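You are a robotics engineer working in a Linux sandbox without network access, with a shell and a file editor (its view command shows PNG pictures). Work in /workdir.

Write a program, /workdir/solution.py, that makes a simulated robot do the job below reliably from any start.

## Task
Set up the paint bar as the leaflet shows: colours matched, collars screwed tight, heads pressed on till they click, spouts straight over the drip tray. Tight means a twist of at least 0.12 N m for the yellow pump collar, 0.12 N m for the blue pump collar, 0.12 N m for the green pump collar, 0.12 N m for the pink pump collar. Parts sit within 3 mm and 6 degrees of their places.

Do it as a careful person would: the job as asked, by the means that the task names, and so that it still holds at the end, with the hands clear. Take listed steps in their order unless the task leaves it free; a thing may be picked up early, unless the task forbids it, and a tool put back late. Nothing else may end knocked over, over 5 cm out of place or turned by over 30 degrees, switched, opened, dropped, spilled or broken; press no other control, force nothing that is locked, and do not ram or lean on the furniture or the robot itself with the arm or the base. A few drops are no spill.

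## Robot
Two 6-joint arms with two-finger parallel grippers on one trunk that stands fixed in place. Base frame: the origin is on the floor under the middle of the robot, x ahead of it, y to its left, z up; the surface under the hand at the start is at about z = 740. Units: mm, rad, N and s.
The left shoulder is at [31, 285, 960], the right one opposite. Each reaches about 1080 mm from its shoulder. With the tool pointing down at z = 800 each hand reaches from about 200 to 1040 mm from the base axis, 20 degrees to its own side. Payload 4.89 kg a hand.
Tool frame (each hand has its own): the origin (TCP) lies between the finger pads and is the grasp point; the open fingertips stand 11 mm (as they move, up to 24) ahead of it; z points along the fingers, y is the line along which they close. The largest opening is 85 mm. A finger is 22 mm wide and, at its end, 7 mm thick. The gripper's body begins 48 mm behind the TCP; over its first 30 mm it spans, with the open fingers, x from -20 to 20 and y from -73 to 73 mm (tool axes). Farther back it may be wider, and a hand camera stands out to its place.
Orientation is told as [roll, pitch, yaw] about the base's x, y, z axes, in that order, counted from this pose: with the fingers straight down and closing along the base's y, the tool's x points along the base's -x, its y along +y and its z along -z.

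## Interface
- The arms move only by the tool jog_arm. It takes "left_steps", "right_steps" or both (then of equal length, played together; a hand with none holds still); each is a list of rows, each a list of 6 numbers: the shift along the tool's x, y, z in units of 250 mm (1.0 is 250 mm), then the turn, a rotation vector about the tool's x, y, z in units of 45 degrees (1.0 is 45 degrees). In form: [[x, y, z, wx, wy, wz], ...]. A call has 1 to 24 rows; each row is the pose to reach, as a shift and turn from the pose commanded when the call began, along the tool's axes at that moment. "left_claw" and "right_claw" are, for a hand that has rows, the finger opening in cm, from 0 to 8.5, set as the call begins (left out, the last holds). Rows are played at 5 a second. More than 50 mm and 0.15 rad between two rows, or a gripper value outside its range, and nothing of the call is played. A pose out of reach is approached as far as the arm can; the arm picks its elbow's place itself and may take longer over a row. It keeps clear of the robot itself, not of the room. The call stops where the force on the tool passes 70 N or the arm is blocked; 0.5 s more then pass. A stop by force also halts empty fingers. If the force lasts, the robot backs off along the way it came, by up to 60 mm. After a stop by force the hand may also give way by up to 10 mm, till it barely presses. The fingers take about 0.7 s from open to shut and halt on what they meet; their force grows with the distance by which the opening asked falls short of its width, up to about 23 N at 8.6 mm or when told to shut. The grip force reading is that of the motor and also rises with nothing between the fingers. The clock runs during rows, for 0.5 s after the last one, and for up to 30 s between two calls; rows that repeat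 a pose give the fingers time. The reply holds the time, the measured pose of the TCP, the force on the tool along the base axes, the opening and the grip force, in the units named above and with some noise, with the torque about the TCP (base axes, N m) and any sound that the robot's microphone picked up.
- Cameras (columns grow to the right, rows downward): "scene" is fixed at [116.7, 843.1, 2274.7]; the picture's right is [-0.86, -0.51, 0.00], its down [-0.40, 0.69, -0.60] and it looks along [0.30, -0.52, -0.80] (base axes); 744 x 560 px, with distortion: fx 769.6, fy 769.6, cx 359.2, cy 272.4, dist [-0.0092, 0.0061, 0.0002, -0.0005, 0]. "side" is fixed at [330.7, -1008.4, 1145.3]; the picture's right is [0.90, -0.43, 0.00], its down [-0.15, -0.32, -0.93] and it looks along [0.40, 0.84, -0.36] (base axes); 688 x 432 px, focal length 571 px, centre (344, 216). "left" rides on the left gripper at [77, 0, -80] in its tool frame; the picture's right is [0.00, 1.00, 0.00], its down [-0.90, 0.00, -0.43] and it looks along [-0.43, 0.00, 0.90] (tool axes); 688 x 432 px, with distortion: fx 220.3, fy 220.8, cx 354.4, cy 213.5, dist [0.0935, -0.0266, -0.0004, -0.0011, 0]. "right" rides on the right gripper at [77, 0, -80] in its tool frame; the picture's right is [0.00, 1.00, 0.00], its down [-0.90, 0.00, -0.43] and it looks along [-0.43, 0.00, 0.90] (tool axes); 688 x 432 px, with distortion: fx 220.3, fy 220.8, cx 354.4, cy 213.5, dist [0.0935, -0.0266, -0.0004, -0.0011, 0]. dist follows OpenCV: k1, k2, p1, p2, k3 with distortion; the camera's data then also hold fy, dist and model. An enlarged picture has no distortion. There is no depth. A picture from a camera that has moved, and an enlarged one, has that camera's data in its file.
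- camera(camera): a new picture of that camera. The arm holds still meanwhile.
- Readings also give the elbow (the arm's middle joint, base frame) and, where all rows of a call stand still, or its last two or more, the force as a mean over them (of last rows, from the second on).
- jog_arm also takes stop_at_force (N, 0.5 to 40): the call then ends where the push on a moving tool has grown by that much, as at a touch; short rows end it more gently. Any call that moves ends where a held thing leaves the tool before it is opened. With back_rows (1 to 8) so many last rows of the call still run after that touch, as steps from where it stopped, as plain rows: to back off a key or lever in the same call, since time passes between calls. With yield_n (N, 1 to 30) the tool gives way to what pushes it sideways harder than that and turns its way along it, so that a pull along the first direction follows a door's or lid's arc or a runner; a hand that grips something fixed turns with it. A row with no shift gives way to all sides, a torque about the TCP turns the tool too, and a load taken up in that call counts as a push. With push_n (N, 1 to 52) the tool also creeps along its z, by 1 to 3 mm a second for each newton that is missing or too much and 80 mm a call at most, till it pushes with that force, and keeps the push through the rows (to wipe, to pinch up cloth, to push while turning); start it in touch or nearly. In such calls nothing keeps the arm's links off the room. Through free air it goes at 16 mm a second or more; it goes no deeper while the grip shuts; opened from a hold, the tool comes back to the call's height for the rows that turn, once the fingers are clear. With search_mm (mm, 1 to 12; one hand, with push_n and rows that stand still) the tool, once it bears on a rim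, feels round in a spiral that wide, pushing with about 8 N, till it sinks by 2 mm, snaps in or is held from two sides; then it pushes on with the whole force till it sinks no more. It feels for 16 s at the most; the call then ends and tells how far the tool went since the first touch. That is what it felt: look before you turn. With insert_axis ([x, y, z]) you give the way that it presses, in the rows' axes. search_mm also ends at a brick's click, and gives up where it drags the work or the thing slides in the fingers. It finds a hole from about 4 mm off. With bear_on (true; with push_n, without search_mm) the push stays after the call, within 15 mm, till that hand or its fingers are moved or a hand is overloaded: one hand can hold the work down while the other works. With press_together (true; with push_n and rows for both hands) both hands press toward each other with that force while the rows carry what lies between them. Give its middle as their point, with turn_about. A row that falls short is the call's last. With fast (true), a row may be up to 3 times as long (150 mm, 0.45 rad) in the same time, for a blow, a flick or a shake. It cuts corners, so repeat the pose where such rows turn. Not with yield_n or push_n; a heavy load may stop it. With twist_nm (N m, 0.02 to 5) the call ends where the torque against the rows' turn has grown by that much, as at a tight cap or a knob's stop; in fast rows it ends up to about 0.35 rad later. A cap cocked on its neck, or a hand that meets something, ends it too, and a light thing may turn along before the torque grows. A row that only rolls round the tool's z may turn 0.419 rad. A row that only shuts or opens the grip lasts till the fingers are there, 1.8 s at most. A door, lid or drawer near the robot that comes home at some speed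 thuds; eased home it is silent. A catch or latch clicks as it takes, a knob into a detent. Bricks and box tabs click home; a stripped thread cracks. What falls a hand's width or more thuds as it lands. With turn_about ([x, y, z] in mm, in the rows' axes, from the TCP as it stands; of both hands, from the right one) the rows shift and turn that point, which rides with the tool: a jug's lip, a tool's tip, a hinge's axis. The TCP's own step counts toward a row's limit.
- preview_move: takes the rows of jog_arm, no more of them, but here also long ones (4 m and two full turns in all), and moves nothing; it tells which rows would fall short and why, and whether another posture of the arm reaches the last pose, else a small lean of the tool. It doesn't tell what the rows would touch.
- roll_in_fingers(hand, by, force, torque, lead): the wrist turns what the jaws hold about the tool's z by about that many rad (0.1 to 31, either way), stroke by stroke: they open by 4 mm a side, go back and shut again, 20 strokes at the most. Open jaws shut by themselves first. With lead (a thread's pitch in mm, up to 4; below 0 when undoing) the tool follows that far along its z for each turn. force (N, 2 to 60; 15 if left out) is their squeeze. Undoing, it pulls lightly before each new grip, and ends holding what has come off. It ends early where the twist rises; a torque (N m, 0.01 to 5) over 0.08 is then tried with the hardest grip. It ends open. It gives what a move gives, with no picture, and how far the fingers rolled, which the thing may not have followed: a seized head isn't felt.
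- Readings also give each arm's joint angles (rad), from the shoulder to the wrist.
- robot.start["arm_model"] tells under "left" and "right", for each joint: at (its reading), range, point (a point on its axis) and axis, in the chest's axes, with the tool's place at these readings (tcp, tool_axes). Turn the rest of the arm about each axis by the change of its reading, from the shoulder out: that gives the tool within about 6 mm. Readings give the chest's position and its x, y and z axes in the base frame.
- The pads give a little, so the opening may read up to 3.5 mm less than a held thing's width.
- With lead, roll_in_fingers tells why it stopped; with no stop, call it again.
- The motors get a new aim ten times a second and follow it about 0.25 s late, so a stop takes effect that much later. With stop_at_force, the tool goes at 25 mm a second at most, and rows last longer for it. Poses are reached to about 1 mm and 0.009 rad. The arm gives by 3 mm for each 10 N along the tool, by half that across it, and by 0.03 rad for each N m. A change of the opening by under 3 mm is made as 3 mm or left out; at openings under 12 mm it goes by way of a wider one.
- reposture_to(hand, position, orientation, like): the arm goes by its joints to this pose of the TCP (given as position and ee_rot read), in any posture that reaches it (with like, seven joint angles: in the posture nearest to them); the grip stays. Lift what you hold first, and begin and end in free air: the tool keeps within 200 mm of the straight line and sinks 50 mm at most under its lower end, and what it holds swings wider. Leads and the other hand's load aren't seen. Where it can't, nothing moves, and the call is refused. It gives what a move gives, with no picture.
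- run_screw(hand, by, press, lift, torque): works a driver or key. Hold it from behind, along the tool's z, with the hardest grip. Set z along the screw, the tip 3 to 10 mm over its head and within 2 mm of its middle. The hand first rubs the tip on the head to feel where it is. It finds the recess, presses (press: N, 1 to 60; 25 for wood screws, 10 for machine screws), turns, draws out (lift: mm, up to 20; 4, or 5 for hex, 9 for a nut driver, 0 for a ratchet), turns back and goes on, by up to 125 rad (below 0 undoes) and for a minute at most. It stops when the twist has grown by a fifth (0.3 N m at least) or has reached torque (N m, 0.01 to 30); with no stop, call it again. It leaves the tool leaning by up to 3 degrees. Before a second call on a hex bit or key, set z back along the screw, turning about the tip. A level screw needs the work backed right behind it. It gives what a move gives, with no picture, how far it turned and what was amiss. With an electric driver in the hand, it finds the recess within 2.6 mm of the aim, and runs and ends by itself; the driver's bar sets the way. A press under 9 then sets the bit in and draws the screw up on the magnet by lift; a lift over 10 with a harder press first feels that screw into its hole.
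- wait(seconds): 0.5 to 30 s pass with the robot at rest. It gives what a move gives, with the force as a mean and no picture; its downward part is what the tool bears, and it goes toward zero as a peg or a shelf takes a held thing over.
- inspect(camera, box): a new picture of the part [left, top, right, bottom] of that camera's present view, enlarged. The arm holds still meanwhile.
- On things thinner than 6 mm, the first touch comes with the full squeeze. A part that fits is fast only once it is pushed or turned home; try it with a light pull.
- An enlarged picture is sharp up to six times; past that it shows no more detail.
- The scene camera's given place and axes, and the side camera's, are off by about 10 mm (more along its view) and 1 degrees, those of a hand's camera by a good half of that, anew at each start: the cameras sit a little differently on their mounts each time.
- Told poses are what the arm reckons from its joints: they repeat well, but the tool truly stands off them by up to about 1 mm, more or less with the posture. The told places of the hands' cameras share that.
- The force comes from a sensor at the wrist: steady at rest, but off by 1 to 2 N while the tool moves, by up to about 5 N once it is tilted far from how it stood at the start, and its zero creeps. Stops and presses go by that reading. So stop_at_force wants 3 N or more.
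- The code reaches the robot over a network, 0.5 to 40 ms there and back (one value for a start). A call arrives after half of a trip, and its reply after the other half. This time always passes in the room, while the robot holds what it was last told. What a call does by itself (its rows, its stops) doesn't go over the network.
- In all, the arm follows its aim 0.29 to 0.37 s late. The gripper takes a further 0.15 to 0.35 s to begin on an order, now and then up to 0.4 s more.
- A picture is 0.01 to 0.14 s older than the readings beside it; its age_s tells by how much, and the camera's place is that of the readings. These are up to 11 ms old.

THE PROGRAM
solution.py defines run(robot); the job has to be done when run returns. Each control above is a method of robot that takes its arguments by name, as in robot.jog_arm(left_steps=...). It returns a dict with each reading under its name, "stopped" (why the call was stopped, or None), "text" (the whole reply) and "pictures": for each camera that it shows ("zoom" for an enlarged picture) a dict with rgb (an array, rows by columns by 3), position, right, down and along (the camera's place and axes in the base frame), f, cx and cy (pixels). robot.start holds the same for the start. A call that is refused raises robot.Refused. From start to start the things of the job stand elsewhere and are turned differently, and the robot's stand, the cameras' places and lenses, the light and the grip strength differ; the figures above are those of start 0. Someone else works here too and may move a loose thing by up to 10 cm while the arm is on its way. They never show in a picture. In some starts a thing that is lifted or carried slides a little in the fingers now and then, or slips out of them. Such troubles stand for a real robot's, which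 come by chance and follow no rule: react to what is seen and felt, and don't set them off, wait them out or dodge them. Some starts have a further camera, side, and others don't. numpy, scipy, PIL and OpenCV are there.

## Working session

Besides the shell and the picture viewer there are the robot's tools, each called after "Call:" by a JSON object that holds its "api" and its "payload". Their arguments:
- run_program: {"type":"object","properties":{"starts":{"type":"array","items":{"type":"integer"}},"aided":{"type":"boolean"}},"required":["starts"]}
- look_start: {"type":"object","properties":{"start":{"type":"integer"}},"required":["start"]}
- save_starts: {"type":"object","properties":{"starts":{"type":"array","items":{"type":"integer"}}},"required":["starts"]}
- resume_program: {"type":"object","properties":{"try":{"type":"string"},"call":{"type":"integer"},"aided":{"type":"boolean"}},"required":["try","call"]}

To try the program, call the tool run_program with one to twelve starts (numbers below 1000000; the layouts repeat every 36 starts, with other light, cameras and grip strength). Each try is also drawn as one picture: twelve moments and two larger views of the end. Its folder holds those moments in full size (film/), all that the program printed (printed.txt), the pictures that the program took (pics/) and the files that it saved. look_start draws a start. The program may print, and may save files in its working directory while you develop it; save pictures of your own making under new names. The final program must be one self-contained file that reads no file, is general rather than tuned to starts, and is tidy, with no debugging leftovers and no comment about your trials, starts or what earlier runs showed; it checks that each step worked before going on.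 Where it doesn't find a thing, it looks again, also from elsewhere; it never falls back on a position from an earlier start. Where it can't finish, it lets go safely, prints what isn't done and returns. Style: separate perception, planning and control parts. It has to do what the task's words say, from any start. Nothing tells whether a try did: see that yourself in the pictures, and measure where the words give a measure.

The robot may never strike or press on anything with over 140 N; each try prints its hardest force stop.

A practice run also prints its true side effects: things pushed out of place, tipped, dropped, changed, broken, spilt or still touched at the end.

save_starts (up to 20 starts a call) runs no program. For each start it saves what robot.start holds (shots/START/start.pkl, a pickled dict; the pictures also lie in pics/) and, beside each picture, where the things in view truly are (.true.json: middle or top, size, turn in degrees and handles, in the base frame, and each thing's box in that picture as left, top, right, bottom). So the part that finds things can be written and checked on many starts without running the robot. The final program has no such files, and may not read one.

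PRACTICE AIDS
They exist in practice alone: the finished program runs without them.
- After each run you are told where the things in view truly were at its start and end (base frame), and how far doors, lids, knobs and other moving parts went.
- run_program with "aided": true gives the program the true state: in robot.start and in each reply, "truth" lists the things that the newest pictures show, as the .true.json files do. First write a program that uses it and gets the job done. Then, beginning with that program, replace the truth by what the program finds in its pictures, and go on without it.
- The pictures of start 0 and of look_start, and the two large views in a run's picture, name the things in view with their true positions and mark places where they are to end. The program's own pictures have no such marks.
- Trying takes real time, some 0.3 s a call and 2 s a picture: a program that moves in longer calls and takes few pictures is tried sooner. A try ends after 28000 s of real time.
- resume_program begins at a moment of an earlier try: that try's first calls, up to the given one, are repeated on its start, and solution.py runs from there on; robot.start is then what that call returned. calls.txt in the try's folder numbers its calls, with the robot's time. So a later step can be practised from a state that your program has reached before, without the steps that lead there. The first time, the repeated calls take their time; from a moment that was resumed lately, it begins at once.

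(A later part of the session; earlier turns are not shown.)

```bash
cd /workdir && head -c 29500 src/20_perception.py
```

```text
# ======================================================================================
# Perception: pictures, a coarse search by colour, and a fine fit of outlines to edges
# ======================================================================================

LOOKS = (None, "shiny", "table", "white", "wood", "dark") + COLOURS
HUES = {"yellow": (39, 64, 0.56), "blue": (200, 245, 0.33), "green": (80, 160, 0.27),
        "pink": (-45, 11, 0.2), "wood": (20, 48, 0.24)}
TOLD_MOUNT = frame((77, 0, -80)) @ turn("y", -25.49) @ turn("z", 90)


class Camera:
    """What has been learnt about one hand's camera: its colour cast and its true mounting."""

    def __init__(self, picture):
        self.lens = {key: picture.get(key) for key in ("f", "fy", "cx", "cy", "dist")}
        self.size = picture["rgb"].shape[1::-1]
        self.correction = EYE
        pixels = picture["rgb"].reshape(-1, 3)[::7].astype(float)
        top = pixels.max(1)
        grey = np.median(pixels[(np.ptp(pixels, axis=1) < 0.3 * top) & (top > 60) & (top < 200)], 0)
        self.gains = (grey.mean() / grey).astype(np.float32)

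    def box_round(self, tool, points):
        """The part of the picture, in its proportions, in which these points show."""
        local = carry(inv(tool @ TOLD_MOUNT @ self.correction), points)
        flat = np.clip(local[:, :2] / np.maximum(local[:, 2:], 20), -1.6, 1.6)
        k1, k2 = (0, 0) if self.lens["dist"] is None else self.lens["dist"][:2]
        square = np.minimum((flat ** 2).sum(1, keepdims=True), 2.5)
        pixels = flat * (1 + k1 * square + k2 * square ** 2) * self.lens["f"]
        pixels = np.clip(pixels + (self.lens["cx"], self.lens["cy"]), 0, self.size)
        size = np.array(self.size) * np.clip((np.ptp(pixels, axis=0) / self.size).max(), 0.2, 1)
        corner = np.clip((pixels.min(0) + pixels.max(0) - size) / 2, 0, self.size - size)
        return [int(v) for v in np.r_[corner, corner + size]]


class View:
    """One picture of a hand's camera, without distortion, with its pixels sorted by look."""

    def __init__(self, camera, picture, tool, gap):
        self.camera, self.tool, self.fingers = camera, tool, gripper(round(gap))
        self.f = picture["f"]
        self.matrix = np.array([[self.f, 0, picture["cx"]], [0, self.f, picture["cy"]], [0, 0, 1]])
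        rgb = picture["rgb"]
        if picture.get("dist") is not None:
            lens = self.matrix.copy()
            lens[1, 1] = picture["fy"]
            rgb = cv2.undistort(rgb, lens, np.array(picture["dist"]), None, self.matrix)
        left, _, right = np.linalg.svd(np.c_[picture["right"], picture["down"], picture["along"]])
        self.told = frame(picture["position"])
        self.told[:3, :3] = left @ right
        self.rgb = rgb
        self.zoom = self.f / camera.lens["f"]
        self.open = (cv2.erode(rgb.max(2), np.ones((5, 5))) > 0) & ~self.covered(
            [carry(tool, piece.corners) for piece in self.fingers.outlines], 2)
        self.looks = self.sort_pixels()

    @property
    def pose(self):
        return self.told @ self.camera.correction

    def project(self, points):
        """Pixels and depths of points."""
        local = carry(inv(self.pose), points)
        return local @ self.matrix[:2].T / np.maximum(local[..., 2:], 1), local[..., 2]

    def covered(self, clouds, margin):
        """Mask of the pixels within margin of the outlines of these convex point sets."""
        mask = np.zeros(self.rgb.shape[:2], np.uint8)
        for cloud in clouds:
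            pixels, depths = self.project(cloud)
            if depths.max() > 10:
                hull = cv2.convexHull(np.clip(pixels, -20000, 20000).round().astype(np.int32))
                cv2.fillConvexPoly(mask, hull, 1)
        return cv2.dilate(mask, np.ones((2 * int(margin) + 1,) * 2, np.uint8)) > 0

    def sort_pixels(self):
        balanced = cv2.GaussianBlur(self.rgb.astype(np.float32), (0, 0), 0.6) * self.camera.gains / 255
        hue, saturation, value = cv2.split(cv2.cvtColor(balanced, cv2.COLOR_RGB2HSV))
        hue = np.where(hue > 290, hue - 360, hue)
        grey = (saturation < 0.2) & (value > 0.17)
        level = np.median(value[grey & self.open]) if (grey & self.open).mean() > 0.05 else 0.5
        width = 2 * int(7 * self.zoom) + 1
        ground = cv2.morphologyEx(value, cv2.MORPH_OPEN, np.ones((width, width), np.uint8))
        brown = (hue > 5) & (hue < 38) & (saturation > 0.22) & (value > 0.07)
        masks = {"table": grey & self.open,
                 "white": self.open & (saturation < 0.22) & (value > 0.4) & (value > 0.8 * level)
                 & ((value > 1.3 * ground) | (value > min(1.45 * level, 0.8)))}
        for look in ("wood",) + COLOURS:
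            low, high, least = HUES[look]
            masks[look] = (hue > low) & (hue < high) & (saturation > least) & (value > 0.12)
        masks["pink"] &= value > 0.62 * level
        masks["dark"] = brown & (value < 0.9 * level) & (hue < 29) & ~masks["pink"]
        looks = np.zeros(value.shape, np.uint8)
        for look, mask in masks.items():
            looks[mask] = LOOKS.index(look)
        return looks

    def evidence(self, look, known):
        """Per pixel: +1 where this look shows and no known thing explains it, less on bare table."""
        clouds = []
        for body in known:
            if body.kind == "stand" and look in COLOURS:
                clouds += [carry(body.pose, patch) for patches in LABELS for patch in patches]
            elif (look == body.colour or body.kind == "leaflet" or look == "shiny" and body.kind != "stand"
                  or look == "white" and body.kind in ("bottle", "pump")
                  or look == "dark" and body.kind == "stand"):
                clouds += [carry(body.pose, piece.corners) for piece in body.shape.outlines]
        free = ~self.covered(clouds, 2 * self.zoom)
        bare = self.looks == LOOKS.index("table")
        if look == "shiny":
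            shade = np.log(cv2.GaussianBlur(self.rgb.min(2).astype(np.float32), (0, 0), 0.7 * self.zoom) + 20)
            kernel = np.ones((2 * int(2.5 * self.zoom) + 1,) * 2, np.uint8)
            ridge = cv2.morphologyEx(shade, cv2.MORPH_TOPHAT, kernel) * (self.looks <= LOOKS.index("white"))
            ridge = cv2.dilate(ridge * self.open, np.ones((2 * int(self.zoom) + 1,) * 2, np.uint8))
            return ((np.clip(ridge / 0.12, 0, 1.3) - 0.3) * (free & self.open)).astype(np.float32)
        shows = (self.looks == LOOKS.index(look)) & free
        return shows - np.float32(0.5 if look == "white" else 1.5) * bare

    def warp(self, image, origin, step, counts, height):
        """The image as it falls on a grid in the level plane of origin at this height."""
        local = inv(self.pose) @ origin
        mapping = self.matrix @ np.c_[local[:3, :2] * step, local[:3, 3] + local[:3, 2] * height]
        flat = cv2.warpPerspective(image, mapping, counts, flags=cv2.INTER_LINEAR | cv2.WARP_INVERSE_MAP)
        depth = mapping[2, 0] * np.arange(counts[0]) + mapping[2, 1] * np.arange(counts[1])[:, None]
        return flat * (depth > 20 - mapping[2, 2])


def ring(radius, z, count=8):
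    angles = np.arange(count) * 2 * np.pi / count
    return np.c_[radius * np.cos(angles), radius * np.sin(angles), np.full(count, z)]


def fence(half_x, half_y, z, count):
    ys, xs = np.linspace(-half_y, half_y, count), np.linspace(-half_x, half_x, 5)[1:-1]
    return np.r_[block((half_x, -half_x), ys, (z,)), block(xs, (half_y, -half_y), (z,))]


# Points of each thing, in groups of (look, weight, points). The very first point is its anchor;
# a group of negative weight lies just outside the thing.
MARKS = {
    "stand": [("wood", 1, np.r_[[(-6, 0, 12)], fence(66, 161, 4, 7), block((2, 66), (-161, 0, 161), (32,))]),
              ("wood", -0.4, fence(86, 181, 4, 7))],
    "holder": [("dark", 1, np.r_[[(0, 0, 76)], fence(20, 121, 76, 7), fence(32, 121, 4, 7)]),
               ("dark", -0.4, fence(44, 141, 76, 7))],
    "leaflet": [("white", 1, np.r_[[(-88, 0, 16)], block((-88,), np.linspace(-202, 202, 12), (16,)),
                                   block((-59,), (-202, 202), (80,)), block((-29,), (-202, 202), (144,))]),
                ("white", -0.4, np.r_[block((-112,), np.linspace(-200, 200, 7), (0,)),
                                      block((-88,), (-226, 226), (16,)), block((-59,), (-226, 226), (80,))])],
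    "bottle": [("paint", 1, np.r_[[(0, 0, 12)], block((-20, 20), (-20, 20), (4, 28, 56, 80)), ring(20, 4, 4)]),
               ("white", 0.15, ring(9, 96, 4))],
    "pump": [("paint", 1, np.r_[[(0, 0, 0)], ring(14, -7), ring(14, 7)]),
             ("white", 0.8, block((0,), (0,), (-76, -68, -60, -52, -44, -36, -28, 22, 27)))],
    "head": [("paint", 1, np.r_[[(0, 0, 12)], ring(9.5, 4, 6), ring(9.5, 16, 6),
                                block(np.linspace(20, 54, 7), (0,), (14,))])],
    "tray": [("shiny", 1, np.r_[[(22, 0, 20)], fence(22, 141, 20, 12)]), ("shiny", -0.3, fence(36, 154, 0, 12))],
}


def search(body, views, known, origin, half_size, stances, step=4.0, keep=3):
    """The best few poses of body among the stances, slid about in the level plane of origin."""
    looks = [body.colour if look == "paint" else look for look, _, _ in MARKS[body.kind]]
    cells = [np.round(carry(stances, points) / step).astype(int) for _, _, points in MARKS[body.kind]]
    anchors, every = cells[0][:, 0], np.concatenate(cells, 1)
    pad = np.abs(every - anchors[:, None])[..., :2].max() + 1
    counts = tuple(int(v) for v in 2 * np.array(half_size) // step + 2 * pad)
    corner = origin @ shift(*(-step * (np.array(counts) // 2)))
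    levels = np.unique(every[..., 2])
    volumes = {}
    for look in set(looks):
        images = [view.evidence(look, known) for view in views]
        volumes[look] = np.array([sum(view.warp(image, corner, step, counts, level * step)
                                      for view, image in zip(views, images)) for level in levels])
    offsets = [(np.searchsorted(levels, group[..., 2]) * counts[1] + group[..., 1] - anchors[:, 1:2])
               * counts[0] + group[..., 0] - anchors[:, :1] for group in cells]
    found = []
    for level in np.unique(anchors[:, 2]):
        inner = volumes[looks[0]][np.searchsorted(levels, level), pad:-pad, pad:-pad]
        best = np.argsort(-inner, axis=None)[:4000]
        rows, columns = np.array(np.unravel_index(best[inner.flat[best] > 0.3], inner.shape)) + pad
        seeds, chosen = rows * counts[0] + columns, np.flatnonzero(anchors[:, 2] == level)
        for batch in np.array_split(chosen, 1 + len(chosen) * len(seeds) // 20000) if len(seeds) else ():
            scores = sum(weight * volumes[look].ravel()[seeds[:, None] + offset[batch, None]].mean(-1)
                         for look, (_, weight, _), offset in zip(looks, MARKS[body.kind], offsets))
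            for k, score, i in zip(batch, scores.max(1), scores.argmax(1)):
                found.append((score, (np.array([columns[i], rows[i]]) - anchors[k, :2]) * step, k))
    poses = []
    for score, slide, k in sorted(found, key=lambda entry: -entry[0])[:400]:
        pose = corner @ shift(*slide) @ stances[k]
        if score > 0 and all(mismatch(body, pose, other) > 25 for other in poses):
            poses.append(pose)
            if len(poses) == keep:
                break
    return poses


SYMMETRIES = {"bottle": turn("z", np.arange(0, 360, 90)), "pump": turn("z", np.arange(0, 360, 15)),
              "tray": turn("z", [0, 180]), "holder": turn("z", [0, 180])}


def mismatch(body, first, second):
    """The largest distance between the same corners of body at two poses."""
    twins = carry(second @ SYMMETRIES.get(body.kind, EYE[None]), body.shape.box)
    return norm(twins - carry(first, body.shape.box), axis=-1).max(-1).min()


def hidden(eye, points, planes, margin):
    """Which points have one of these convex solids, grown by margin, between them and the eye."""
    near = planes[..., :3] @ eye + planes[..., 3] - margin
    far = np.tensordot(points, planes[..., :3], (1, 2)) + planes[..., 3] - margin
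    crossing = near / np.where(near == far, 1e-9, near - far)
    enter = np.where(far <= near, crossing, 0).max(-1)
    leave = np.where(far > near, crossing, 1).min(-1)
    return (np.maximum(enter, 0) < np.minimum(leave, 1)).any(-1)


Trace = namedtuple("Trace", "points pixels normals depths looks")


def trace(view, body, others, with_rims):
    """Points of the body's outline that this view should show, with their outward normals."""
    shape, eye = body.shape, carry(inv(body.pose), view.pose[:3, 3])[0]
    parts = [(piece.corners, piece) for piece in shape.outlines]
    parts += [(rim, None) for rim in shape.rims
              if not parts or with_rims and (eye[2] > rim[0, 2] + 20 if rim[0, 2] else eye[2] < -20)]
    points, tangents, looks = [], [], []
    for corners, piece in parts:
        local = carry(inv(along(eye, corners.mean(0))), corners)
        flat = (local[:, :2] / np.maximum(local[:, 2:], 5)).astype(np.float32)
        loop = corners[cv2.convexHull(flat, returnPoints=False)[:, 0]]
        sides = np.roll(loop, -1, 0) - loop
        ends = np.cumsum(norm(sides, axis=1))
        pitch = max(3 * norm(corners.mean(0) - eye) / view.f, ends[-1] / 160)
        stations = np.arange(pitch / 2, ends[-1], pitch)
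        k = np.searchsorted(ends, stations)
        spots = loop[k] + sides[k] - unit(sides[k]) * (ends[k] - stations)[:, None]
        own = [other.planes for other in shape.outlines if other is not piece]
        seen = ~hidden(eye, spots, np.array(own), -0.3 if piece is None else 0.3) if own else k >= 0
        points.append(spots[seen])
        tangents.append(unit(sides[k])[seen])
        looks += [LOOKS.index(body.look_of(piece))] * seen.sum()
    points, tangents, looks = np.concatenate(points), np.concatenate(tangents), np.array(looks, int)
    world = carry(body.pose, points)
    pixels, depths = view.project(world)
    ahead = unit(view.project(carry(body.pose, points + 0.1 * tangents))[0] - pixels)
    seen = (depths > 20) & ((pixels > 5) & (pixels < np.array(view.rgb.shape[1::-1]) - 6)).all(1)
    shades = [(view.tool, view.fingers.planes[:len(view.fingers.outlines)], view.fingers)]
    for pose, planes, solid in shades + [(other.pose, other.shape.planes, other.shape) for other in others]:
        local, source = carry(inv(pose), world[seen]), carry(inv(pose), view.pose[:3, 3])[0]
        near = ~((np.maximum(local, source) < solid.low - 2) | (np.minimum(local, source) > solid.high + 2)).any(1)
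        if near.any():
            seen[np.flatnonzero(seen)[near]] = ~hidden(source, local[near], planes, 1.0)
    normals = np.c_[ahead[:, 1], -ahead[:, 0]]
    return Trace(points[seen], pixels[seen], normals[seen], depths[seen], looks[seen])


def find_edges(view, line, radius):
    """How far out along each normal the picture has an edge, in pixels, and what that edge is worth.

    An edge at which the expected look ends is worth 1, any other less, and no edge nothing."""
    reach = np.maximum(radius * view.f / line.depths, 1.5)
    steps = np.arange(-np.ceil(reach.max()) - 4, np.ceil(reach.max()) + 4.1, 0.5)
    spots = (line.pixels[:, None] + line.normals[:, None] * steps[:, None]).astype(np.float32)
    sideways = (line.normals[:, None, ::-1] * (1, -1)).astype(np.float32)
    profile = sum(cv2.remap(view.rgb, spots + k * sideways, None, cv2.INTER_LINEAR, None,
                            cv2.BORDER_REPLICATE).astype(np.float32) for k in (-1, 0, 1)) / 3
    slope = 2 * norm(gaussian_filter1d(profile, 1.6, axis=1, order=1), axis=2)
    shiny = line.looks == LOOKS.index("shiny")
    width = max(1.6, 1.4 * view.f / line.depths.mean())
    slope[shiny] = -2 * width ** 2 * gaussian_filter1d(profile[shiny].mean(2), width, axis=1, order=2)
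    alike = cv2.remap(view.looks, spots, None, cv2.INTER_NEAREST) == line.looks[:, None]
    inside = np.any([np.roll(alike, k, 1) for k in (2, 4, 6)], 0)
    outside = np.any([np.roll(~alike, -k, 1) for k in (2, 4, 6)], 0)
    worth = np.where((inside & outside) | (shiny | (line.looks == 0))[:, None], 1, 0.5 * (radius <= 3))
    worth *= (slope >= np.roll(slope, 1, 1)) & (slope > np.roll(slope, -1, 1)) & (slope > 2.5)
    worth *= np.abs(steps) <= reach[:, None]
    k = np.argmax(worth * np.sqrt(np.abs(slope)) * np.exp(-0.5 * (steps / reach[:, None]) ** 2), 1)
    rows = np.arange(len(k))
    before, peak, after = slope[rows, k - 1], slope[rows, k], slope[rows, k + 1]
    bend = np.minimum(before - 2 * peak + after, -1e-6)
    return steps[k] + np.clip(0.25 * (before - after) / bend, -0.5, 0.5), worth[rows, k]


def traces(bodies, views, scenery, with_rims):
    """Yields view, body and trace for each of the bodies that shows in each of the views."""
    names = [body.name for body in bodies]
    present = bodies + [other for other in scenery if other.name not in names]
    for view, body in product(views, bodies):
        line = trace(view, body, [other for other in present if other is not body], with_rims)
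        if len(line.points):
            yield view, body, line


# Spreads: how far a thing may be from where it is thought to be, as three shifts and three turns.
RESTING = (8, 8, 0.3, 0.002, 0.002, 0.15)
LYING = (5, 5, 1, 0.1, 0.1, 0.1)
UNSETTLED = (6, 6, 3, 0.15, 0.15, 0.15)
UNMOVED = (0.6, 0.6, 0.3, 0.002, 0.002, 0.004)
JUST_PUT = (2, 2, 3, 0.04, 0.04, 0.1)
PUT_LEVEL = (2, 2, 3, 0.01, 0.01, 0.02)
SWIVELLED = (0.8, 0.8, 0.8, 0.01, 0.01, 0.2)
GRIPPED = (1.5, 0.6, 1.5, 0.01, 0.02, 0.01)
SLIPPED = (4, 0.8, 4, 0.015, 0.15, 0.015)
MOUNTING = (4, 4, 7, 0.012, 0.012, 0.012)
EDGE_SCATTER = 0.8
# Search radii of the rounds of a fit.
COARSE, NEAR, FINE = (5, 3, 2, 1.2), (2, 1.2, 0.7), (5, 3, 1.6, 0.9, 0.6)


def fit(bodies, spread, views, scenery, radii=COARSE, axes=EYE, camera=None):
    """Moves the bodies as one, and the camera's mounting if one is given, till outlines lie on edges."""
    prior = bodies[0].pose
    stiffness = np.zeros((12, 12))
    stiffness[:6, :6] = np.kron(np.eye(2), axes[:3, :3].T) / np.array(spread)[:, None]
    stiffness[6:, 6:] = np.diag(1 / np.array(MOUNTING))
    for radius in radii:
        matches = []
        for view, body, line in traces(bodies, views, scenery, radius <= 3):
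            offsets, worth = find_edges(view, line, radius)
            trust = worth * min(1, np.sqrt(60 / max(worth.sum(), 1)))
            trust = trust / np.maximum(EDGE_SCATTER * view.f / line.depths, 1)
            matches.append((view, body, line, line.pixels + line.normals * offsets[:, None], trust))
        for _ in range(4):
            centre = bodies[0].pose[:3, 3]
            strayed = np.r_[centre - prior[:3, 3], twist_of(bodies[0].pose @ inv(prior))[3:],
                            twist_of(camera.correction if camera else EYE)]
            rows, errors = [stiffness], [stiffness @ strayed]
            for view, body, line, targets, trust in matches:
                world, eye = carry(body.pose, line.points), view.pose
                pixels, depths = view.project(world)
                error = ((pixels - targets) * line.normals).sum(1)
                slope = np.c_[line.normals * view.f, -((pixels - view.matrix[:2, 2]) * line.normals).sum(1)]
                slope /= depths[:, None]
                pull = slope @ eye[:3, :3].T
                mounting = -np.c_[slope, np.cross(carry(inv(eye), world), slope)] * (view.camera is camera)
                weight = trust / np.hypot(1, error / np.maximum(0.3 * radius * view.f / depths, 0.5))
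                rows.append(np.c_[pull, np.cross(world - centre, pull), mounting] * weight[:, None])
                errors.append(error * weight)
            rows, errors = np.concatenate(rows), np.concatenate(errors)
            move, rotvec, *remount = -np.linalg.solve(rows.T @ rows, rows.T @ errors).reshape(4, 3)
            for body in bodies:
                body.pose = frame(centre + move, rotvec) @ frame(-centre) @ body.pose
            if camera:
                camera.correction = camera.correction @ frame(*remount)


def agreement(bodies, views, scenery):
    """The share of the bodies' outlines, as far as they should show, that lies on edges."""
    hits, length = 0.0, 0.0
    for view, _, line in traces(bodies, views, scenery, True):
        offsets, worth = find_edges(view, line, 2.5)
        hits += worth[np.abs(offsets) < np.maximum(0.9 * view.f / line.depths, 1.0)].sum()
        length += len(offsets)
    return hits / (length + 10)


def refine(bodies, start, spread, views, scenery, radii, axes=EYE):
    """Fits copies of the bodies, beginning with the first at start; gives the agreement and its pose."""
    trial = [body.at(start @ inv(bodies[0].pose) @ body.pose) for body in bodies]
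    fit(trial, spread, views, scenery, radii, axes)
    return agreement(trial, views, scenery), trial[0].pose


def best_of(entries):
    """The entry with the highest first item."""
    return max(entries, key=lambda entry: entry[0])


def spun(poses, start, stop, step):
    """Each of these poses at a range of turns about the vertical."""
    return (turn("z", np.arange(start, stop, step))[:, None] @ np.array(poses)).reshape(-1, 4, 4)


# How each thing may lie on the table: first the usual ways, then those after a fall.
STANCES = {
    "stand": [spun([EYE], -80, 80, 3)],
    "holder": [spun([EYE], 0, 180, 3)],
    "leaflet": [spun([EYE], -45, 45, 3)],
    "tray": [spun([EYE], 0, 360, 1.5), spun([shift(z=z) for z in (8, 16)], 0, 360, 1.5)],
    "bottle": [spun([EYE], 0, 90, 6),
               np.r_[spun([shift(z=z) for z in (8, 16, 36)], 0, 90, 6),
                     spun([shift(z=z) @ turn("y", lean) for z in (23, 35, 47, 59)
                           for lean in (60, 75, 90, 105)], 0, 360, 8)]],
    "pump": [spun([shift(z=z) @ turn("y", 88) for z in (16.5, 24.5)], 0, 360, 4),
             spun([shift(z=z) @ turn("y", lean) for z in range(16, 112, 4) for lean in range(0, 150, 8)
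                   if -30 * np.cos(np.radians(lean)) < z > 80 * np.cos(np.radians(lean))], 0, 360, 8)],
    "head": [spun([EYE], 0, 360, 6),
             spun([shift(z=z) @ stance for z in (0, 8, 16, 36) for stance in
                   [EYE, shift(z=HEAD_HEIGHT) @ turn("x", 180)]
                   + [shift(z=12.5) @ turn("y", 10) @ turn("x", side) for side in (90, -90)]], 0, 360, 8)],
}
WORK_AREA = (shift(780, 0, TABLE), (440, 700))
SURE = {"stand": 0.45, "holder": 0.4, "leaflet": 0.3, "tray": 0.55, "bottle": 0.5, "pump": 0.45, "head": 0.5}


def misfit(body, others):
    """How far body hangs in the air, or how deep it lies in the table or in another thing."""
    skin = carry(body.pose, body.shape.skin)
    solid = [other for other in others if other.colour is None or other.colour != body.colour]
    touching = min(distances(skin[None], others, 20)[0], skin[:, 2].min() - TABLE)
    return max(touching, -distances(skin[None], solid, 20)[0], TABLE - skin[:, 2].min())


def spread_of(body):
    """How freely a body at its present pose may have shifted and turned."""
    if body.kind == "pump":
        return LYING if body.pose[2, 3] < TABLE + 19 else UNSETTLED
    return RESTING if body.pose[2, 3] < TABLE + 3 and body.pose[2, 2] > 0.998 else UNSETTLED


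def find(body, views, known, hints, origin, half_size):
    """Looks for body at the hinted poses and round origin; gives the best score and pose."""
    known = [other for other in known if other.name != body.name]
    radii = (14, 8, 5, 3) if body.kind == "leaflet" else COARSE

    def rated(start, handicap):
        trial = body.at(start)
        score, trial.pose = refine([trial], start, spread_of(trial), views, known, radii)
        return score - handicap - 0.03 * max(misfit(trial, known) - 2, 0), trial.pose

    tries = [(0.0, None)] + [rated(hint, 0) for hint in hints]
    for unusual, stances in enumerate(STANCES[body.kind]):
        if not unusual or best_of(tries)[0] < (0.82 if hints else SURE[body.kind] + 0.2):
            tries += [rated(pose, 0.05 * unusual) for pose in search(body, views, known, origin, half_size, stances)]
    return best_of(tries)


def calibrate(camera, stand, views):
    """Learns the camera's mounting from its views of the stand."""
    own = [view for view in views if view.camera is camera]
    fit([stand], RESTING, own, [], (16, 12, 9, 6, 4, 3, 2, 1.5, 1.2), camera=camera)
    return agreement([stand], own, [])


def levelled(pose):
    """The same pose of a round thing, rolled about its axis till its y axis is level."""
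    axis = pose[:3, 2]
    if abs(axis[2]) > 0.99:
        return pose
    across, level = unit(np.cross(UP, axis)), pose.copy()
    level[:3, :3] = np.c_[np.cross(across, axis), across, axis]
    return level


class Scene:
    """Everything that is known about the things on the table."""

    def __init__(self):
        self.stand, self.tray, self.room = Body("stand"), Body("tray"), Body("room")
        self.leaflet, self.holder = Body("leaflet"), Body("holder")
        self.bottles, self.pumps, self.heads = (
            {colour: Body(kind, colour) for colour in COLOURS} for kind in ("bottle", "pump", "head"))
        self.parts = [*self.bottles.values(), *self.pumps.values(), *self.heads.values(), self.tray]
        self.pockets = {}
        self.seated = []

    @property
    def known(self):
        bodies = [self.stand, self.room, self.leaflet, self.holder] + self.parts
        return [body for body in bodies if body.pose is not None]

    def others(self, body):
        return [other for other in self.known if other is not body]

    def put(self, body, pose):
        """Notes a new pose; what is seated in the stand goes with it."""
        if body is self.stand and body.pose is not None:
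            for part in self.seated:
                part.pose = pose @ inv(body.pose) @ part.pose
        body.pose = levelled(pose) if body.kind == "pump" else pose

    def read_labels(self, views):
        """Gives each colour the pocket whose label shows it."""
        votes = np.zeros((len(LABELS), len(COLOURS)))
        for view, (k, patches) in product(views, enumerate(LABELS)):
            shown = view.looks[view.covered([carry(self.stand.pose, patches[0])], 0)]
            votes[k] += [(shown == LOOKS.index(colour)).sum() / (len(shown) + 10) for colour in COLOURS]
        self.pockets = {COLOURS[c]: k for k, c in zip(*linear_sum_assignment(-votes))}

    def group(self, body):
        """A body, with what moves when it does."""
        return [body] + (self.seated if body is self.stand else [])

    def locate(self, body, views, within=None, least=0.0):
        """Searches for body, everywhere or within a distance of where it was; tells if it is found."""
        area = (shift(*body.pose[:2, 3], TABLE), (within, within)) if within else WORK_AREA
        hints = [] if body.pose is None else [body.pose]
        if hints and body in self.parts and self.base_of(body) in [self.stand] + self.seated:
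            heights = {"pump": (0, 7, 13), "head": (0, 7.5), "tray": (0, 4)}.get(body.kind, (0,))
            turns = range(0, 360, 30) if body.kind == "head" else (0,)
            hints += [self.nearest_place(body) @ shift(z=height) @ turn("z", angle)
                      for height, angle in product(heights, turns)]
        if hints and body is self.tray:
            hints += list(body.pose @ shift(y=np.array([-16, -8, 8, 16])))
        scenery = [other for other in self.known if other not in self.group(body)[1:]]
        score, pose = find(body, views, scenery, hints, *area)
        if score < max(SURE[body.kind], least):
            return False
        self.put(body, pose)
        return True

    def confirm(self, body, view, spread=None):
        """Refines the pose of body from one view; gives the agreement, or 0 if it is not about there."""
        group = self.group(body)
        if body is self.stand or spread is UNMOVED:
            score, pose = refine(group, body.pose, UNMOVED, [view], self.known, NEAR)
            if score < 0.7 and body is self.stand:
                moved, shifted = refine(group, body.pose, RESTING, [view], self.known, FINE)
                score, pose = (moved, shifted) if moved > max(score + 0.15, 0.55) else (score, pose)
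        else:
            score, pose = refine(group, body.pose, spread or spread_of(body), [view], self.known, FINE)
        if score < SURE[body.kind] - 0.05:
            return 0.0
        self.put(body, pose)
        return score

    def follow(self, body, view):
        """Checks in one view whether body has stayed or been moved nearby; tells if it is seen."""
        score = self.confirm(body, view)
        if body is self.tray:
            return self.locate(body, [view], 140, score + 0.04) or score > 0
        return score > 0.7 or self.locate(body, [view], 140, score + 0.1) or score > 0

    def follow_moves(self, view, besides):
        """Finds other loose things again that this view should show and does not; tells if any has moved."""
        moved = False
        for body in [self.stand, self.holder] + self.parts:
            if body.pose is None or body in self.seated or body is besides:
                continue
            group, before = self.group(body), body.pose
            shown = sum((line.depths < 400).sum() for _, _, line in traces(group, [view], self.known, False))
            if shown > 40 and agreement(group, [view], self.known) < 0.3 and not self.confirm(body, view):
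                self.locate(body, [view], 1
```

```bash
cd /workdir && tail -c +29501 src/20_perception.py; cat dev/hook.py dev/drop.py dev/pl3.py dev/ed.py dev/tr.sh
```

```text
40, SURE[body.kind] + 0.15)
            moved |= mismatch(body, before, body.pose) > 6
        return moved

    def in_hand(self, body, view, held):
        """The pose of a held body in the tool frame, given the one that it had."""
        def refined(slip, spread, radii):
            return refine([body], view.tool @ slip @ held, spread, [view], self.known, radii, view.tool)

        score, pose = refined(EYE, GRIPPED, FINE[1:])
        if score < 0.8:
            pads = held[:3, 3] * (1, 0, 1) if body.kind in ("pump", "head") else UP * 12
            slips = [frame(pads + (x, 0, z)) @ turn("y", angle) @ frame(-pads) for x, z, angle in
                     product((0, -10, 10), range(0, 41 if body.kind == "bottle" else 11, 10), (0, -20, 20))]
            better, slipped = best_of(refined(slip, SLIPPED, (8,) + FINE) for slip in slips)
            if better > max(score + 0.1, 0.55):
                score, pose = better, slipped
        return inv(view.tool) @ pose if score > 0.45 else held

    def base_of(self, part):
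        """The body that this part is fitted to."""
        return {"pump": self.bottles, "head": self.pumps}.get(part.kind, {}).get(part.colour, self.stand)

    def places(self, part):
        """The poses, all alike, at which a part belongs."""
        base = self.base_of(part).pose
        if part.kind == "bottle":
            seat = base @ shift(POCKET_X, POCKET_YS[self.pockets[part.colour]], POCKET_FLOOR)
        elif part.kind == "tray":
            seat = base @ shift(RECESS_X, 0, RECESS_FLOOR)
        else:
            seat = frame(carry(base, UP * (COLLAR_SEAT if part.kind == "pump" else HEAD_SEAT))[0])
            seat[:3, :3] = (self.stand.pose @ turn("z", 180))[:3, :3]
        return seat @ SYMMETRIES.get(part.kind, EYE[None])

    def nearest_place(self, part):
        places = self.places(part)
        return places[np.argmax((places[:, :3, :3] * part.pose[:3, :3]).sum((1, 2)))]

    def misplacement(self, part):
        """How far a part is beside its place and above it, in mm, and how it leans and is turned, in degrees."""
        error = twist_of(inv(self.nearest_place(part)) @ part.pose)
        lean = angle_between(part.pose[:3, 2], UP)
        return norm(error[:2]), error[2], lean, 0.0 if part.kind == "pump" else np.degrees(abs(error[5]))

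    def note_seating(self, part):
        """Notes and tells whether a part stands at its place, so that it need not be carried again."""
        base = self.base_of(part)
        limits = {"pump": (6, 17, 25, 180), "head": (4, 10.5, 15, 180)}.get(part.kind, (2.4, 2.6, 4, 4))
        seated = (base is self.stand or base in self.seated) and (np.abs(self.misplacement(part)) <= limits).all()
        self.seated = [other for other in self.seated if other is not part] + [part] * bool(seated)
        if seated and part.kind in ("bottle", "tray"):
            part.pose = self.nearest_place(part)
        return seated

    def when_finished(self):
        """The bodies as they will stand once the job is done."""
        future = Scene()
        future.pockets = self.pockets
        for name in ("stand", "room", "leaflet", "holder"):
            getattr(future, name).pose = getattr(self, name).pose
        for part in future.parts:
            part.pose = future.places(part)[0]
        return future.known


# ---------------- DEV HOOK ----------------
import pickle as _pk, time as _tm, traceback as _tb, functools as _ft, builtins as _bi
np.set_printoptions(precision=1,suppress=True,linewidth=200)
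_F=open('trace.txt','w'); _LOG=[]; _S={'t':0,'n':0,'truth':{},'job':None,'depth':0,'t0':_tm.time()}
def _w(*a): _bi.print(f"{_S['t']:6.1f} #{_S['n']:3d}"+' '*_S['depth'],*a,file=_F,flush=True)
class _Abort(Exception): pass
def print(*a):
    _bi.print(f"[{_S['t']:.0f}s #{_S['n']}]",*a); _w('PRINT',*a); _S['p']=_S.get('p',0)+(1+2*('not to be seen' in str(a[0])))*('moved' not in str(a[0]))
    if (_S['p']>7 or _S['t']>1300) and 'done' not in str(a[0]) and 'set up' not in str(a[0]): raise _Abort()
def _fmt(a):
    if isinstance(a,Body): return a.name
    if isinstance(a,Transfer):
        return f"<{a.arm.name} w{a.grasp.width:.0f}/{a.grasp.opening:.0f} c{a.cost:.1f} place-lean {angle_between((a.goal@a.grasp.tool)[:3,2],-UP):.0f} exit {a.exit[-1][:3,3]} goal {a.goal[:3,3]}>"
    if isinstance(a,np.ndarray) and a.shape==(4,4): t=twist_of(a); return f"{t[:3]}/{np.degrees(t[3:])}"
    if isinstance(a,(float,np.floating)): return f'{a:.2f}'
    if isinstance(a,(int,bool,np.bool_,type(None),str)): return str(a)
    return '.'
def _true(b):
    for n,t in _S['truth'].items():
        if (b.colour or '') in n and {'pump':'collar','stand':'bar stand'}.get(b.kind,b.kind) in n:
            c=carry(b.pose,np.array({'bottle':(0,0,49.5),'pump':(0,0,-25),'head':(23.5,0,10.2),'tray':(0,0,10),'stand':(0,0,18),'holder':(0,0,40)}.get(b.kind,(0,0,132))))[0]
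            return f"est-true {c-t['centre']} true {t['centre']} yaw {t['yaw']} tilt {t['tilt']}"
    return ''
class _Proxy:
    def __init__(s,r): s._r=r; s.start=r.start; s.Refused=r.Refused; _S['truth'].update({t['name']:t for t in r.start.get('truth') or []})
    def __getattr__(s,name):
        def call(**k):
            r=getattr(s._r,name)(**k); _S['n']+=1; _S['t']=r.get('time',_S['t'])
            _S['truth'].update({t['name']:t for t in r.get('truth') or []})
            if name=='jog_arm':
                h='left' if 'left_steps' in k else 'right'; rows=np.array(k[h+'_steps'])
                ex=[l for l in r['text'].split('\n') if not l.startswith(('left','right','chest','time'))]
                _w(' >',h[0],len(rows),{a:b for a,b in k.items() if 'steps' not in a and 'axis' not in a} or '',r[h+'_position'],np.degrees(r[h+'_ee_rot']),'F',r[h+'_ft_force'],'Tz',r[h+'_ft_torque'][2],'gap',r[h+'_finger_gap'],' | '.join(ex)[:150])
            return r
        return call
def _wrap(cls,name,after=None,quiet=False):
    f=getattr(cls,name)
    @_ft.wraps(f)
    def g(self,*a,**k):
        if not quiet: _w(name,*map(_fmt,a))
        _S['depth']+=1
        try: r=f(self,*a,**k)
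        finally: _S['depth']-=1
        if after: after(self,r,*a)
        return r
    setattr(cls,name,g)
for _n in ('survey','look_for','pick','let_go','lay_down','relay','recover','line_up','insert','seat','screw','put_aside','set_down','withdraw','park','press','straighten','inspect','slide_holder','free','return_holder','bring_forward'):
    if hasattr(Job,_n): _wrap(Job,_n)
_ag=agreement
def agreement(b,v,s): _S['q']=_ag(b,v,s); return _S['q']
_fd=find
def find(*a): r=_fd(*a); _S['q']=r[0]; return r
def _after(tag):
    return lambda s,r,b,*a:_w(tag,b.name,_fmt(r),f"q={_S.get('q',0):.2f}",*((_fmt(b.pose),_true(b)) if b.pose is not None else ()))
_wrap(Scene,'locate',_after('locate'),True); _wrap(Scene,'confirm',_after('confirm'),True)
_wrap(Scene,'in_hand',lambda s,r,b,v,held:_w('in_hand',b.name,f"q={_ag([b.at(v.tool@r)],[v],s.known):.2f}",*((_fmt(r@inv(held)),'d',r[:3,3]-held[:3,3],_true(b.at(v.tool@r))) if r is not None else ('LOST',))),True)
_wrap(Job,'turn_collar',lambda s,r,b,g,d,t,p:_w('stroke',d,'twist %.2f'%r,'z %.1f'%b.pose[2,3]),True)
_wrap(Scene,'note_seating',lambda s,r,b:_w('seating',b.name,r,np.array(s.misplacement(b))),True)
#,lambda s,r,b:_w('misplacement',b.name,np.array(r)),True)
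_vi=View.__init__
def _view_init(self,camera,picture,tool,gap):
    _vi(self,camera,picture,tool,gap); j=_S['job']
    pic=dict(picture); pic['rgb']=cv2.imencode('.png',pic['rgb'])[1]
    _LOG.append(dict(n=_S['n'],hand='left' if j.hands[0].camera is camera else 'right',pic=pic,tool=tool,gap=gap,correction=camera.correction,gains=camera.gains,
        poses={b.name:b.pose for b in j.scene.known},truth=list(_S['truth'].values()),load=j.load and (j.load[0].name,j.load[2])))
    _w('view',len(_LOG)-1,'zoom %.1f'%self.zoom)
View.__init__=_view_init
_ji=Job.__init__
def _job_init(self,robot): _ji(self,robot); _S['job']=self
Job.__init__=_job_init
_run=run
def run(robot):
    try: _run(_Proxy(robot))
    except _Abort: _bi.print('ABORT')
    except Exception: _bi.print(_tb.format_exc()[-900:]); _w(_tb.format_exc())
    finally:
        _pk.dump(_LOG,open('log.pkl','wb')); _bi.print('wall',round(_tm.time()-_S['t0']),'cpu',round(_tm.process_time()),'views',len(_LOG))

# ---- dev experiment: drop parts, then right them
def print(*a):
    _bi.print(f"[{_S['t']:.0f}s #{_S['n']}]",*a); _w('PRINT',*a)
    if _S['t']>1000: raise _Abort()
def _tr(b):
    for n,t in _S['truth'].items():
        if (b.colour or '') in n and {'pump':'collar'}.get(b.kind,b.kind) in n: return f"{t['centre']} tilt {t['tilt']}"
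def _exp(self):
    self.survey(); sc=self.scene; rng=np.random.default_rng(int(abs(sc.stand.pose[0,3]+sc.stand.pose[1,3])))
    heads=sorted(sc.heads.values(),key=lambda b:b.pose[0,3])[:3]; bottles=sorted(sc.bottles.values(),key=lambda b:b.pose[0,3])[:2]
    for n in range(40):
        b=(heads+bottles[:1])[n%4]
        def drop():
            if b in self.missing: self.look_for(b)
            plan=plan_relay(b,None,self.arms,sc.known,self.active)
            if not plan: raise Lost('no plan to drop '+b.name)
            self.pick(b,plan); arm=self.hand.arm
            for _ in range(200):
                t=tool_at(plan.goal[:3,3]+(0,0,rng.uniform(110,150)),rng.uniform(0,360),rng.uniform(-80,80))@turn('x',rng.uniform(-50,50))
                if angle_between((t@self.load.held)[:3,2],UP)>(55 if b.kind=='head' else 35) and arm.spare(t)>10 and min(clearance(arm,t[None],60,sc.others(b),cap=40))[0]>30 and angle_between(t[:3,2],-UP)<75: break
            self.travel(t); self.hand.grip(70); self.load=None; b.pose=plan.goal; self.missing.add(b)
        self.attempt(b,drop); msg=[]
        for k in range(5):
            if b in self.missing: self.attempt(b,partial(self.look_for,b))
            msg.append(f"est {angle_between(b.pose[:3,2],UP):.0f} true {_tr(b)}")
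            if b in self.missing or b.pose[2,2]>.98 and b.pose[2,3]<TABLE+4: break
            plan=plan_relay(b,None,self.arms,sc.known,self.active)
            if not plan: msg.append('NOPLAN'); break
            msg.append(f"w{plan.grasp.width:.0f} t{angle_between(plan.goal[:3,2],UP):.0f} l{angle_between((plan.goal@plan.grasp.tool)[:3,2],-UP):.0f}")
            self.attempt(b,partial(self.relay,b,plan))
        print(b.name,' > '.join(msg))
Job.run=_exp
# fallen parts: can the planner get them in?
import sys; ARGS=sys.argv[1:]; sys.argv=sys.argv[:1]; __name__='x'
exec(open('/workdir/dev/pl2.py').read())
rng=np.random.default_rng(int(ARGS[2]) if ARGS[2:] else 0)
ST={'flip':shift(z=HEAD_HEIGHT)@turn('x',180),'side':shift(z=12.5)@turn('y',10)@turn('x',90),'side2':shift(z=12.5)@turn('y',10)@turn('x',-90),'bottle':shift(z=23)@turn('y',90),'up':EYE,'pump':shift(z=16.5)@turn('y',88),'stands':EYE,'bflip':shift(z=99)@turn('x',180),'tray':EYE,'tflip':shift(z=20)@turn('x',180)}
for n in range(int(ARGS[1])):
    OUT=[]; i=int(rng.integers(36)); j=Dry(i); sc=j.scene; kind={'bottle':'bottle','stands':'bottle','bflip':'bottle','pump':'pump','tray':'tray','tflip':'tray'}.get(ARGS[0],'head')
    order=['bottle','pump','tray','head']
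    b=sc.tray if kind=='tray' else getattr(sc,kind+'s')[COLOURS[rng.integers(4)]]
    for p in sorted(sc.parts,key=lambda p:order.index(p.kind)):
        if p is not b and order.index(p.kind)<=order.index(kind): p.pose=sc.places(p)[0]; sc.seated.append(p); j.fastened.add(p)
    while True:
        b.pose=shift(rng.uniform(480,sc.stand.pose[0,3]+200),rng.uniform(-550,550),TABLE)@turn('z',rng.uniform(0,360))@ST[ARGS[0]]
        if distances(carry(b.pose,b.shape.skin)[None],sc.others(b),10)[0]>2: break
    P0=b.pose.copy(); t0=time.time(); j.do_all([b])
    _pr(i,P0[:2,3].round(),'rel',(P0-sc.stand.pose)[:2,3].round(),f'{time.time()-t0:.0f}s','; '.join(o.replace(b.name+' ','').replace('relay ','') for o in OUT),'' if j.done(b) else 'UNDONE',flush=True)
def edit(p,*pairs):
    p='/workdir/'+p; s=open(p).read()
    for a,b in zip(pairs[::2],pairs[1::2]):
        assert s.count(a)==1,(p,a,s.count(a))
        s=s.replace(a,b)
    open(p,'w').write(s)
def between(p,a,b,new):
    """replace from the start of a up to (not including) b"""
    p='/workdir/'+p; s=open(p).read(); assert s.count(a)==1,(a,s.count(a))
    i=s.index(a); j=s.index(b,i+len(a)) if b else len(s)
    open(p,'w').write(s[:i]+new+s[j:])
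M,P,L,C,J='src/10_models.py','src/20_perception.py','src/30_planning.py','src/40_control.py','src/50_job.py'
#!/bin/bash
# tr.sh run from-call to-call [grep -v pattern]
awk -v a=$2 -v b=$3 '{s=substr($0,9,4)+0; if(s>=a&&s<=b)print}' /workdir/runs/$1/trace.txt | sed -E 's/stopped in row/STOP/; s/\((left|right) hand\): the//; s/; the comm.*//; s/  +/ /g; s/\[ /[/g; s/(left|right)_claw/claw/; s/stop_at_force/saf/; s/force on the tool changed by as much as was asked/force/' | tr -d "'" | grep -v -E "${4:-^$}" | cut -c1-${W:-185}
```

```bash
cd /workdir && cat dev/pl2.py; ls runs; cat runs/015*/printed.txt 2>/dev/null | head -60; ls runs/015* | head -20
```

```text
# kinematic run of the whole job on true layouts
exec(open('/workdir/dev/lib.py').read())
class FH:
    def __init__(s,arm): s.arm=arm; s.name=arm.name; s.aim=s.tool=parking(arm); s.gap=85
    def play(s,tools,gap=None,**k): s.aim=s.tool=tools[-1]; s.gap=s.gap if gap is None else gap; return True
    def go(s,tool,*a,**k):
        if s.arm.spare(tool)<-6: OUT.append('REACH')
        s.aim=s.tool=tool; return True
    def grip(s,g): s.gap=g
def desc(p,b):
    pk=b.pose@p.grasp.tool; pl=p.goal@p.grasp.tool
    return f"{b.name} {p.arm.name[0]} w{p.grasp.width:.0f}/{p.grasp.opening:.0f} {angle_between(pk[:3,2],-UP):.0f}>{angle_between(pl[:3,2],-UP):.0f} c{p.cost:.0f}"
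class Dry(Job):
    def __init__(s,i,edit=None):
        s.arms=arms_of(i); s.hands=[FH(a) for a in s.arms]; s.scene=sc=Scene(); s.hand=s.load=None; s.missing=set(); s.fastened=set()
        s.effort=dict.fromkeys(sc.parts+[sc.holder],0.); B=true_scene(i); sc.pockets={c:3-k for k,c in enumerate(COLOURS)}; s.holder_home=None
        for b in [sc.stand,sc.room,sc.leaflet,sc.holder]+sc.parts:
            if b.name in B: sc.put(b,B[b.name].pose)
            else: OUT.append('no '+b.name); s.missing.add(b)
    def survey(s): pass
    def inspect(s): pass
    def look_for(s,b):
        if b.pose is None: raise Lost('lost '+b.name)
        s.missing.discard(b)
    def take(s,b,p):
        s.use(p.arm); s.travel(b.pose@p.grasp.tool@BACKING[-1],p.grasp.opening); s.hand.go(b.pose@p.grasp.tool); s.hand.gap=p.grasp.width
        s.load=Load(b,p.grasp,inv(p.grasp.tool),b.pose)
    def check_grip(s): pass
    def check_load(s,p): pass
    def recover(s,b): s.load=None
    def lay_down(s,pose):
        s.travel(s.hand.arm.within_reach(shift(z=50)@pose@inv(s.load.held),0)); s.hand.go(pose@inv(s.load.held)); b=s.load.body; s.let_go()
        if b.kind=='head':
            yaw=np.degrees(np.arctan2(pose[1,0],pose[0,0])); base=shift(*pose[:2,3],TABLE)@turn('z',yaw)
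            b.pose=base if pose[2,2]>.4 else b.pose; OUT[-1]+=' t%.0f'%angle_between(pose[:3,2],UP)
    def slide_holder(s,p):
        h=s.scene.holder; P0=h.pose; OUT.append('slide '+desc(p,h)+str(twist_of(p.goal)[[0,1,5]]-twist_of(P0)[[0,1,5]])); s.pick(h,p); s.hand.go(shift(z=-3)@s.hand.aim); s.let_go()
        for b in s.scene.parts:
            if distances(b.pose[None,:3,3]*(1,1,0)+UP*(TABLE+4),[h.at(P0)],1)[0]<0: b.pose=h.pose@inv(P0)@b.pose
    def relay(s,b,p): OUT.append('relay '+desc(p,b)); Job.relay(s,b,p)
    def seat(s,b,p):
        if p.cost>11: OUT.append(desc(p,b))
        s.pick(b,p); s.travel(shift(z=s.target(b).rise)@p.goal@p.grasp.tool); s.hand.go(p.goal@p.grasp.tool); s.let_go(); s.scene.note_seating(b)
        if b.kind=='head': s.fastened.add(b); plan_press(b,s.arms,s.scene.known)
    def screw(s,b):
        st=plan_stroke(b,s.arms,s.scene.known,s.active)
        if not st: raise Lost('NOSTROKE')
        if st.span<300: OUT.append(f'stroke {b.colour} {st.span}/{angle_between(st.grip[:3,2],-UP):.0f}')
        h=s.use(st.arm); g=turn('z',st.start)@st.grip
        s.travel(h.arm.within_reach(frame(b.pose[:3,3])@g@shift(z=-45),1),48); b.pose=s.scene.nearest_place(b); h.go(frame(b.pose[:3,3])@g); h.gap=43; s.back_off(); s.fastened.add(b)
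_pr=print
def print(*a): OUT.append('!'+str(a[0]))
if __name__=='__main__':
  for i in map(int,sys.argv[1:]) if sys.argv[1:] else range(36):
    OUT=[]; t0=time.time(); j=Dry(i); j.run(); j.return_holder(); j.park()
    _pr(i,f'{time.time()-t0:.0f}s','; '.join(OUT),*['UNDONE '+p.name for p in j.scene.parts if not j.done(p)],flush=True)
002_start0
004_start0
005_start0
006_start0
007_start0
008_start14
008_start22
008_start27
008_start31
008_start33
008_start4
009_start17
009_start25
009_start3
010_start3
011_start17
011_start25
011_start3
012_start0
012_start17
012_start3
013_start25
013_start31
013_start4
014_start14
014_start20
014_start31
015_start16
015_start3
015_start30
[69s #33] the right hand was stopped on its way: stopped in row 20 (right hand): the held thing left the tool; the commanded pose is now the measured one
[115s #60] the fingers missed the yellow head
[119s #62] the right hand fell short
[198s #110] yellow head est 93 true [469.0, -367.0, 748.0] tilt 93 > w20 t93 l3 > est 94 true [518.0, 1.0, 748.0] tilt 93 > w71 t30 l61 > est 94 true [529.0, -9.0, 748.0] tilt 93 > w20 t94 l4 > est 96 true [519.0, 1.0, 748.0] tilt 93 > w20 t96 l6 > est 95 true [519.0, 0.0, 748.0] tilt 93 > w20 t95 l5
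[231s #125] blue head est 0 true [413.0, 35.0, 750.0] tilt 0
[261s #139] green head est 0 true [484.0, -149.0, 750.0] tilt 0
[317s #167] pink bottle est 89 true [570.0, 126.0, 763.0] tilt 90 > w46 t0 l48 > est 0 true [517.0, 179.0, 789.0] tilt 0
[354s #186] yellow head est 97 true [683.0, -175.0, 748.0] tilt 93 > NOPLAN
[422s #219] something has moved at the blue head
[482s #254] something has moved at the blue head
[482s #254] blue head est 179 true [571.0, -63.0, 750.0] tilt 180 > w24 t62 l58 > est 94 true [603.0, -84.0, 748.0] tilt 93 > w20 t94 l4 > est 93 true [603.0, -84.0, 748.0] tilt 93 > w20 t93 l4 > est 94 true [519.0, 19.0, 748.0] tilt 93 > w20 t94 l4 > est 94 true [520.0, 20.0, 748.0] tilt 93 > w20 t94 l4
[576s #301] the green head is not to be seen
[576s #301] green head est 0 true [145.0, -174.0, 53.0] tilt 93
[632s #329] pink bottle est 90 true [510.0, 318.0, 763.0] tilt 90 > w46 t0 l48 > est 0 true [519.0, 181.0, 789.0] tilt 0
[632s #329] no plan to drop yellow head
[632s #329] yellow head est 97 true [683.0, -175.0, 748.0] tilt 93 > NOPLAN
[668s #343] blue head est 91 true [718.0, -319.0, 748.0] tilt 93 > NOPLAN
[744s #381] the green head is not to be seen
[816s #419] the green head is not to be seen
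[816s #419] green head est 0 true [145.0, -174.0, 53.0] tilt 93
[845s #434] something has moved at the pink bottle
[866s #447] pink bottle est 90 true [446.0, 88.0, 763.0] tilt 90 > w46 t0 l48 > est 90 true [446.0, 88.0, 763.0] tilt 90 > w46 t0 l48 > est 0 true [518.0, 60.0, 789.0] tilt 0
[866s #447] no plan to drop yellow head
[866s #447] yellow head est 97 true [683.0, -175.0, 748.0] tilt 93 > NOPLAN
[866s #447] no plan to drop blue head
[866s #447] blue head est 91 true [718.0, -319.0, 748.0] tilt 93 > NOPLAN
[945s #485] the green head is not to be seen
[1018s #523] the green head is not to be seen
ABORT
wall 780 cpu 92 views 167
[88s #44] the fingers missed the pink head
[92s #46] the right hand fell short
[108s #55] the fingers missed the pink head
[112s #57] the right hand fell short
[198s #107] pink head est 92 true [495.0, -123.0, 748.0] tilt 93 > w71 t30 l61 > est 95 true [481.0, -126.0, 748.0] tilt 93 > w71 t30 l61 > est 93 true [471.0, -128.0, 748.0] tilt 93 > w20 t93 l4 > est 93 true [519.0, -41.0, 748.0] tilt 93 > w20 t93 l3 > est 94 true [519.0, -40.0, 748.0] tilt 93 > w20 t94 l4
[370s #201] green head est 163 true [497.0, -68.0, 755.0] tilt 160 > w24 t62 l58 > est 93 true [419.0, -4.0, 748.0] tilt 93 > w20 t93 l3 > est 92 true [418.0, 20.0, 748.0] tilt 93 > w20 t92 l3 > est 92 true [420.0, 21.0, 748.0] tilt 93 > w20 t92 l8 > est 92 true [418.0, 19.0, 748.0] tilt 93 > w20 t92 l3
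[465s #248] the yellow head is not to be seen
[465s #248] yellow head est 0 true [47.0, -165.0, 73.0] tilt 90
[486s #260] blue bottle est 0 true [589.0, 171.0, 789.0] tilt 0
[660s #358] pink head est 178 true [507.0, -51.0, 750.0] tilt 180 > w24 t62 l58 > est 180 true [438.0, -60.0, 750.0] tilt 180 > w24 t62 l58 > est 94 true [439.0, -93.0, 748.0] tilt 93 > w20 t94 l4 > est 94 true [539.0, -61.0, 748.0] tilt 93 > w20 t94 l4 > est 94 true [539.0, -62.0, 748.0] tilt 93 > w20 t94 l4
[708s #380] something has moved at the green head
[715s #383] something has moved at the green head
[722s #386] something has moved at the green head
[729s #389] something has moved at the green head
[736s #392] something has moved at the green head
[736s #392] green head est 179 true [391.0, -83.0, 750.0] tilt 180 > w24 t62 l73 > est 174 true [391.0, -83.0, 750.0] tilt 180 > w24 t62 l58 > est 179 true [391.0, -83.0, 750.0] tilt 180 > w24 t62 l73 > est 174 true [391.0, -83.0, 750.0] tilt 180 > w24 t62 l58 > est 179 true [391.0, -83.0, 750.0] tilt 180 > w24 t62 l73
[807s #429] the yellow head is not to be seen
[876s #466] the yellow head is not to be seen
[876s #466] yellow head est 0 true [47.0, -165.0, 73.0] tilt 90
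[954s #508] blue bottle est 90 true [346.0, 132.0, 763.0] tilt 90 > w46 t90 l1 > est 90 true [459.0, 42.0, 763.0] tilt 90 > w46 t0 l48 > est 0 true [459.0, 40.0, 789.0] tilt 0
[995s #526] pink head est 0 true [532.0, -163.0, 750.0] tilt 0
[1042s #547] the fingers missed the green head
ABORT
wall 799 cpu 91 views 155
[94s #43] something has moved at the blue head
[98s #45] something has moved at the blue head
[106s #50] the fingers missed the blue head
[123s #61] the fingers missed the blue head
[140s #72] the fingers missed the blue head
[143s #74] blue head est 94 true [637.0, 32.0, 759.0] tilt 93 > w20 t94 l6 > est 94 true [637.0, 32.0, 759.0] tilt 93 > w71 t30 l61 > est 93 true [637.0, 32.0, 759.0] tilt 93 > w71 t30 l61 > est 92 true [634.0, 33.0, 758.0] tilt 92 > w71 t30 l61 > est 94 true [631.0, 33.0, 758.0] tilt 93 > w71 t30 l61
runs/015_start16:
calls.txt
film
film.png
log.pkl
pics
printed.txt
solution.py
trace.txt

runs/015_start3:
calls.txt
film
film.png
log.pkl
pics
printed.txt
solution.py
trace.txt
```

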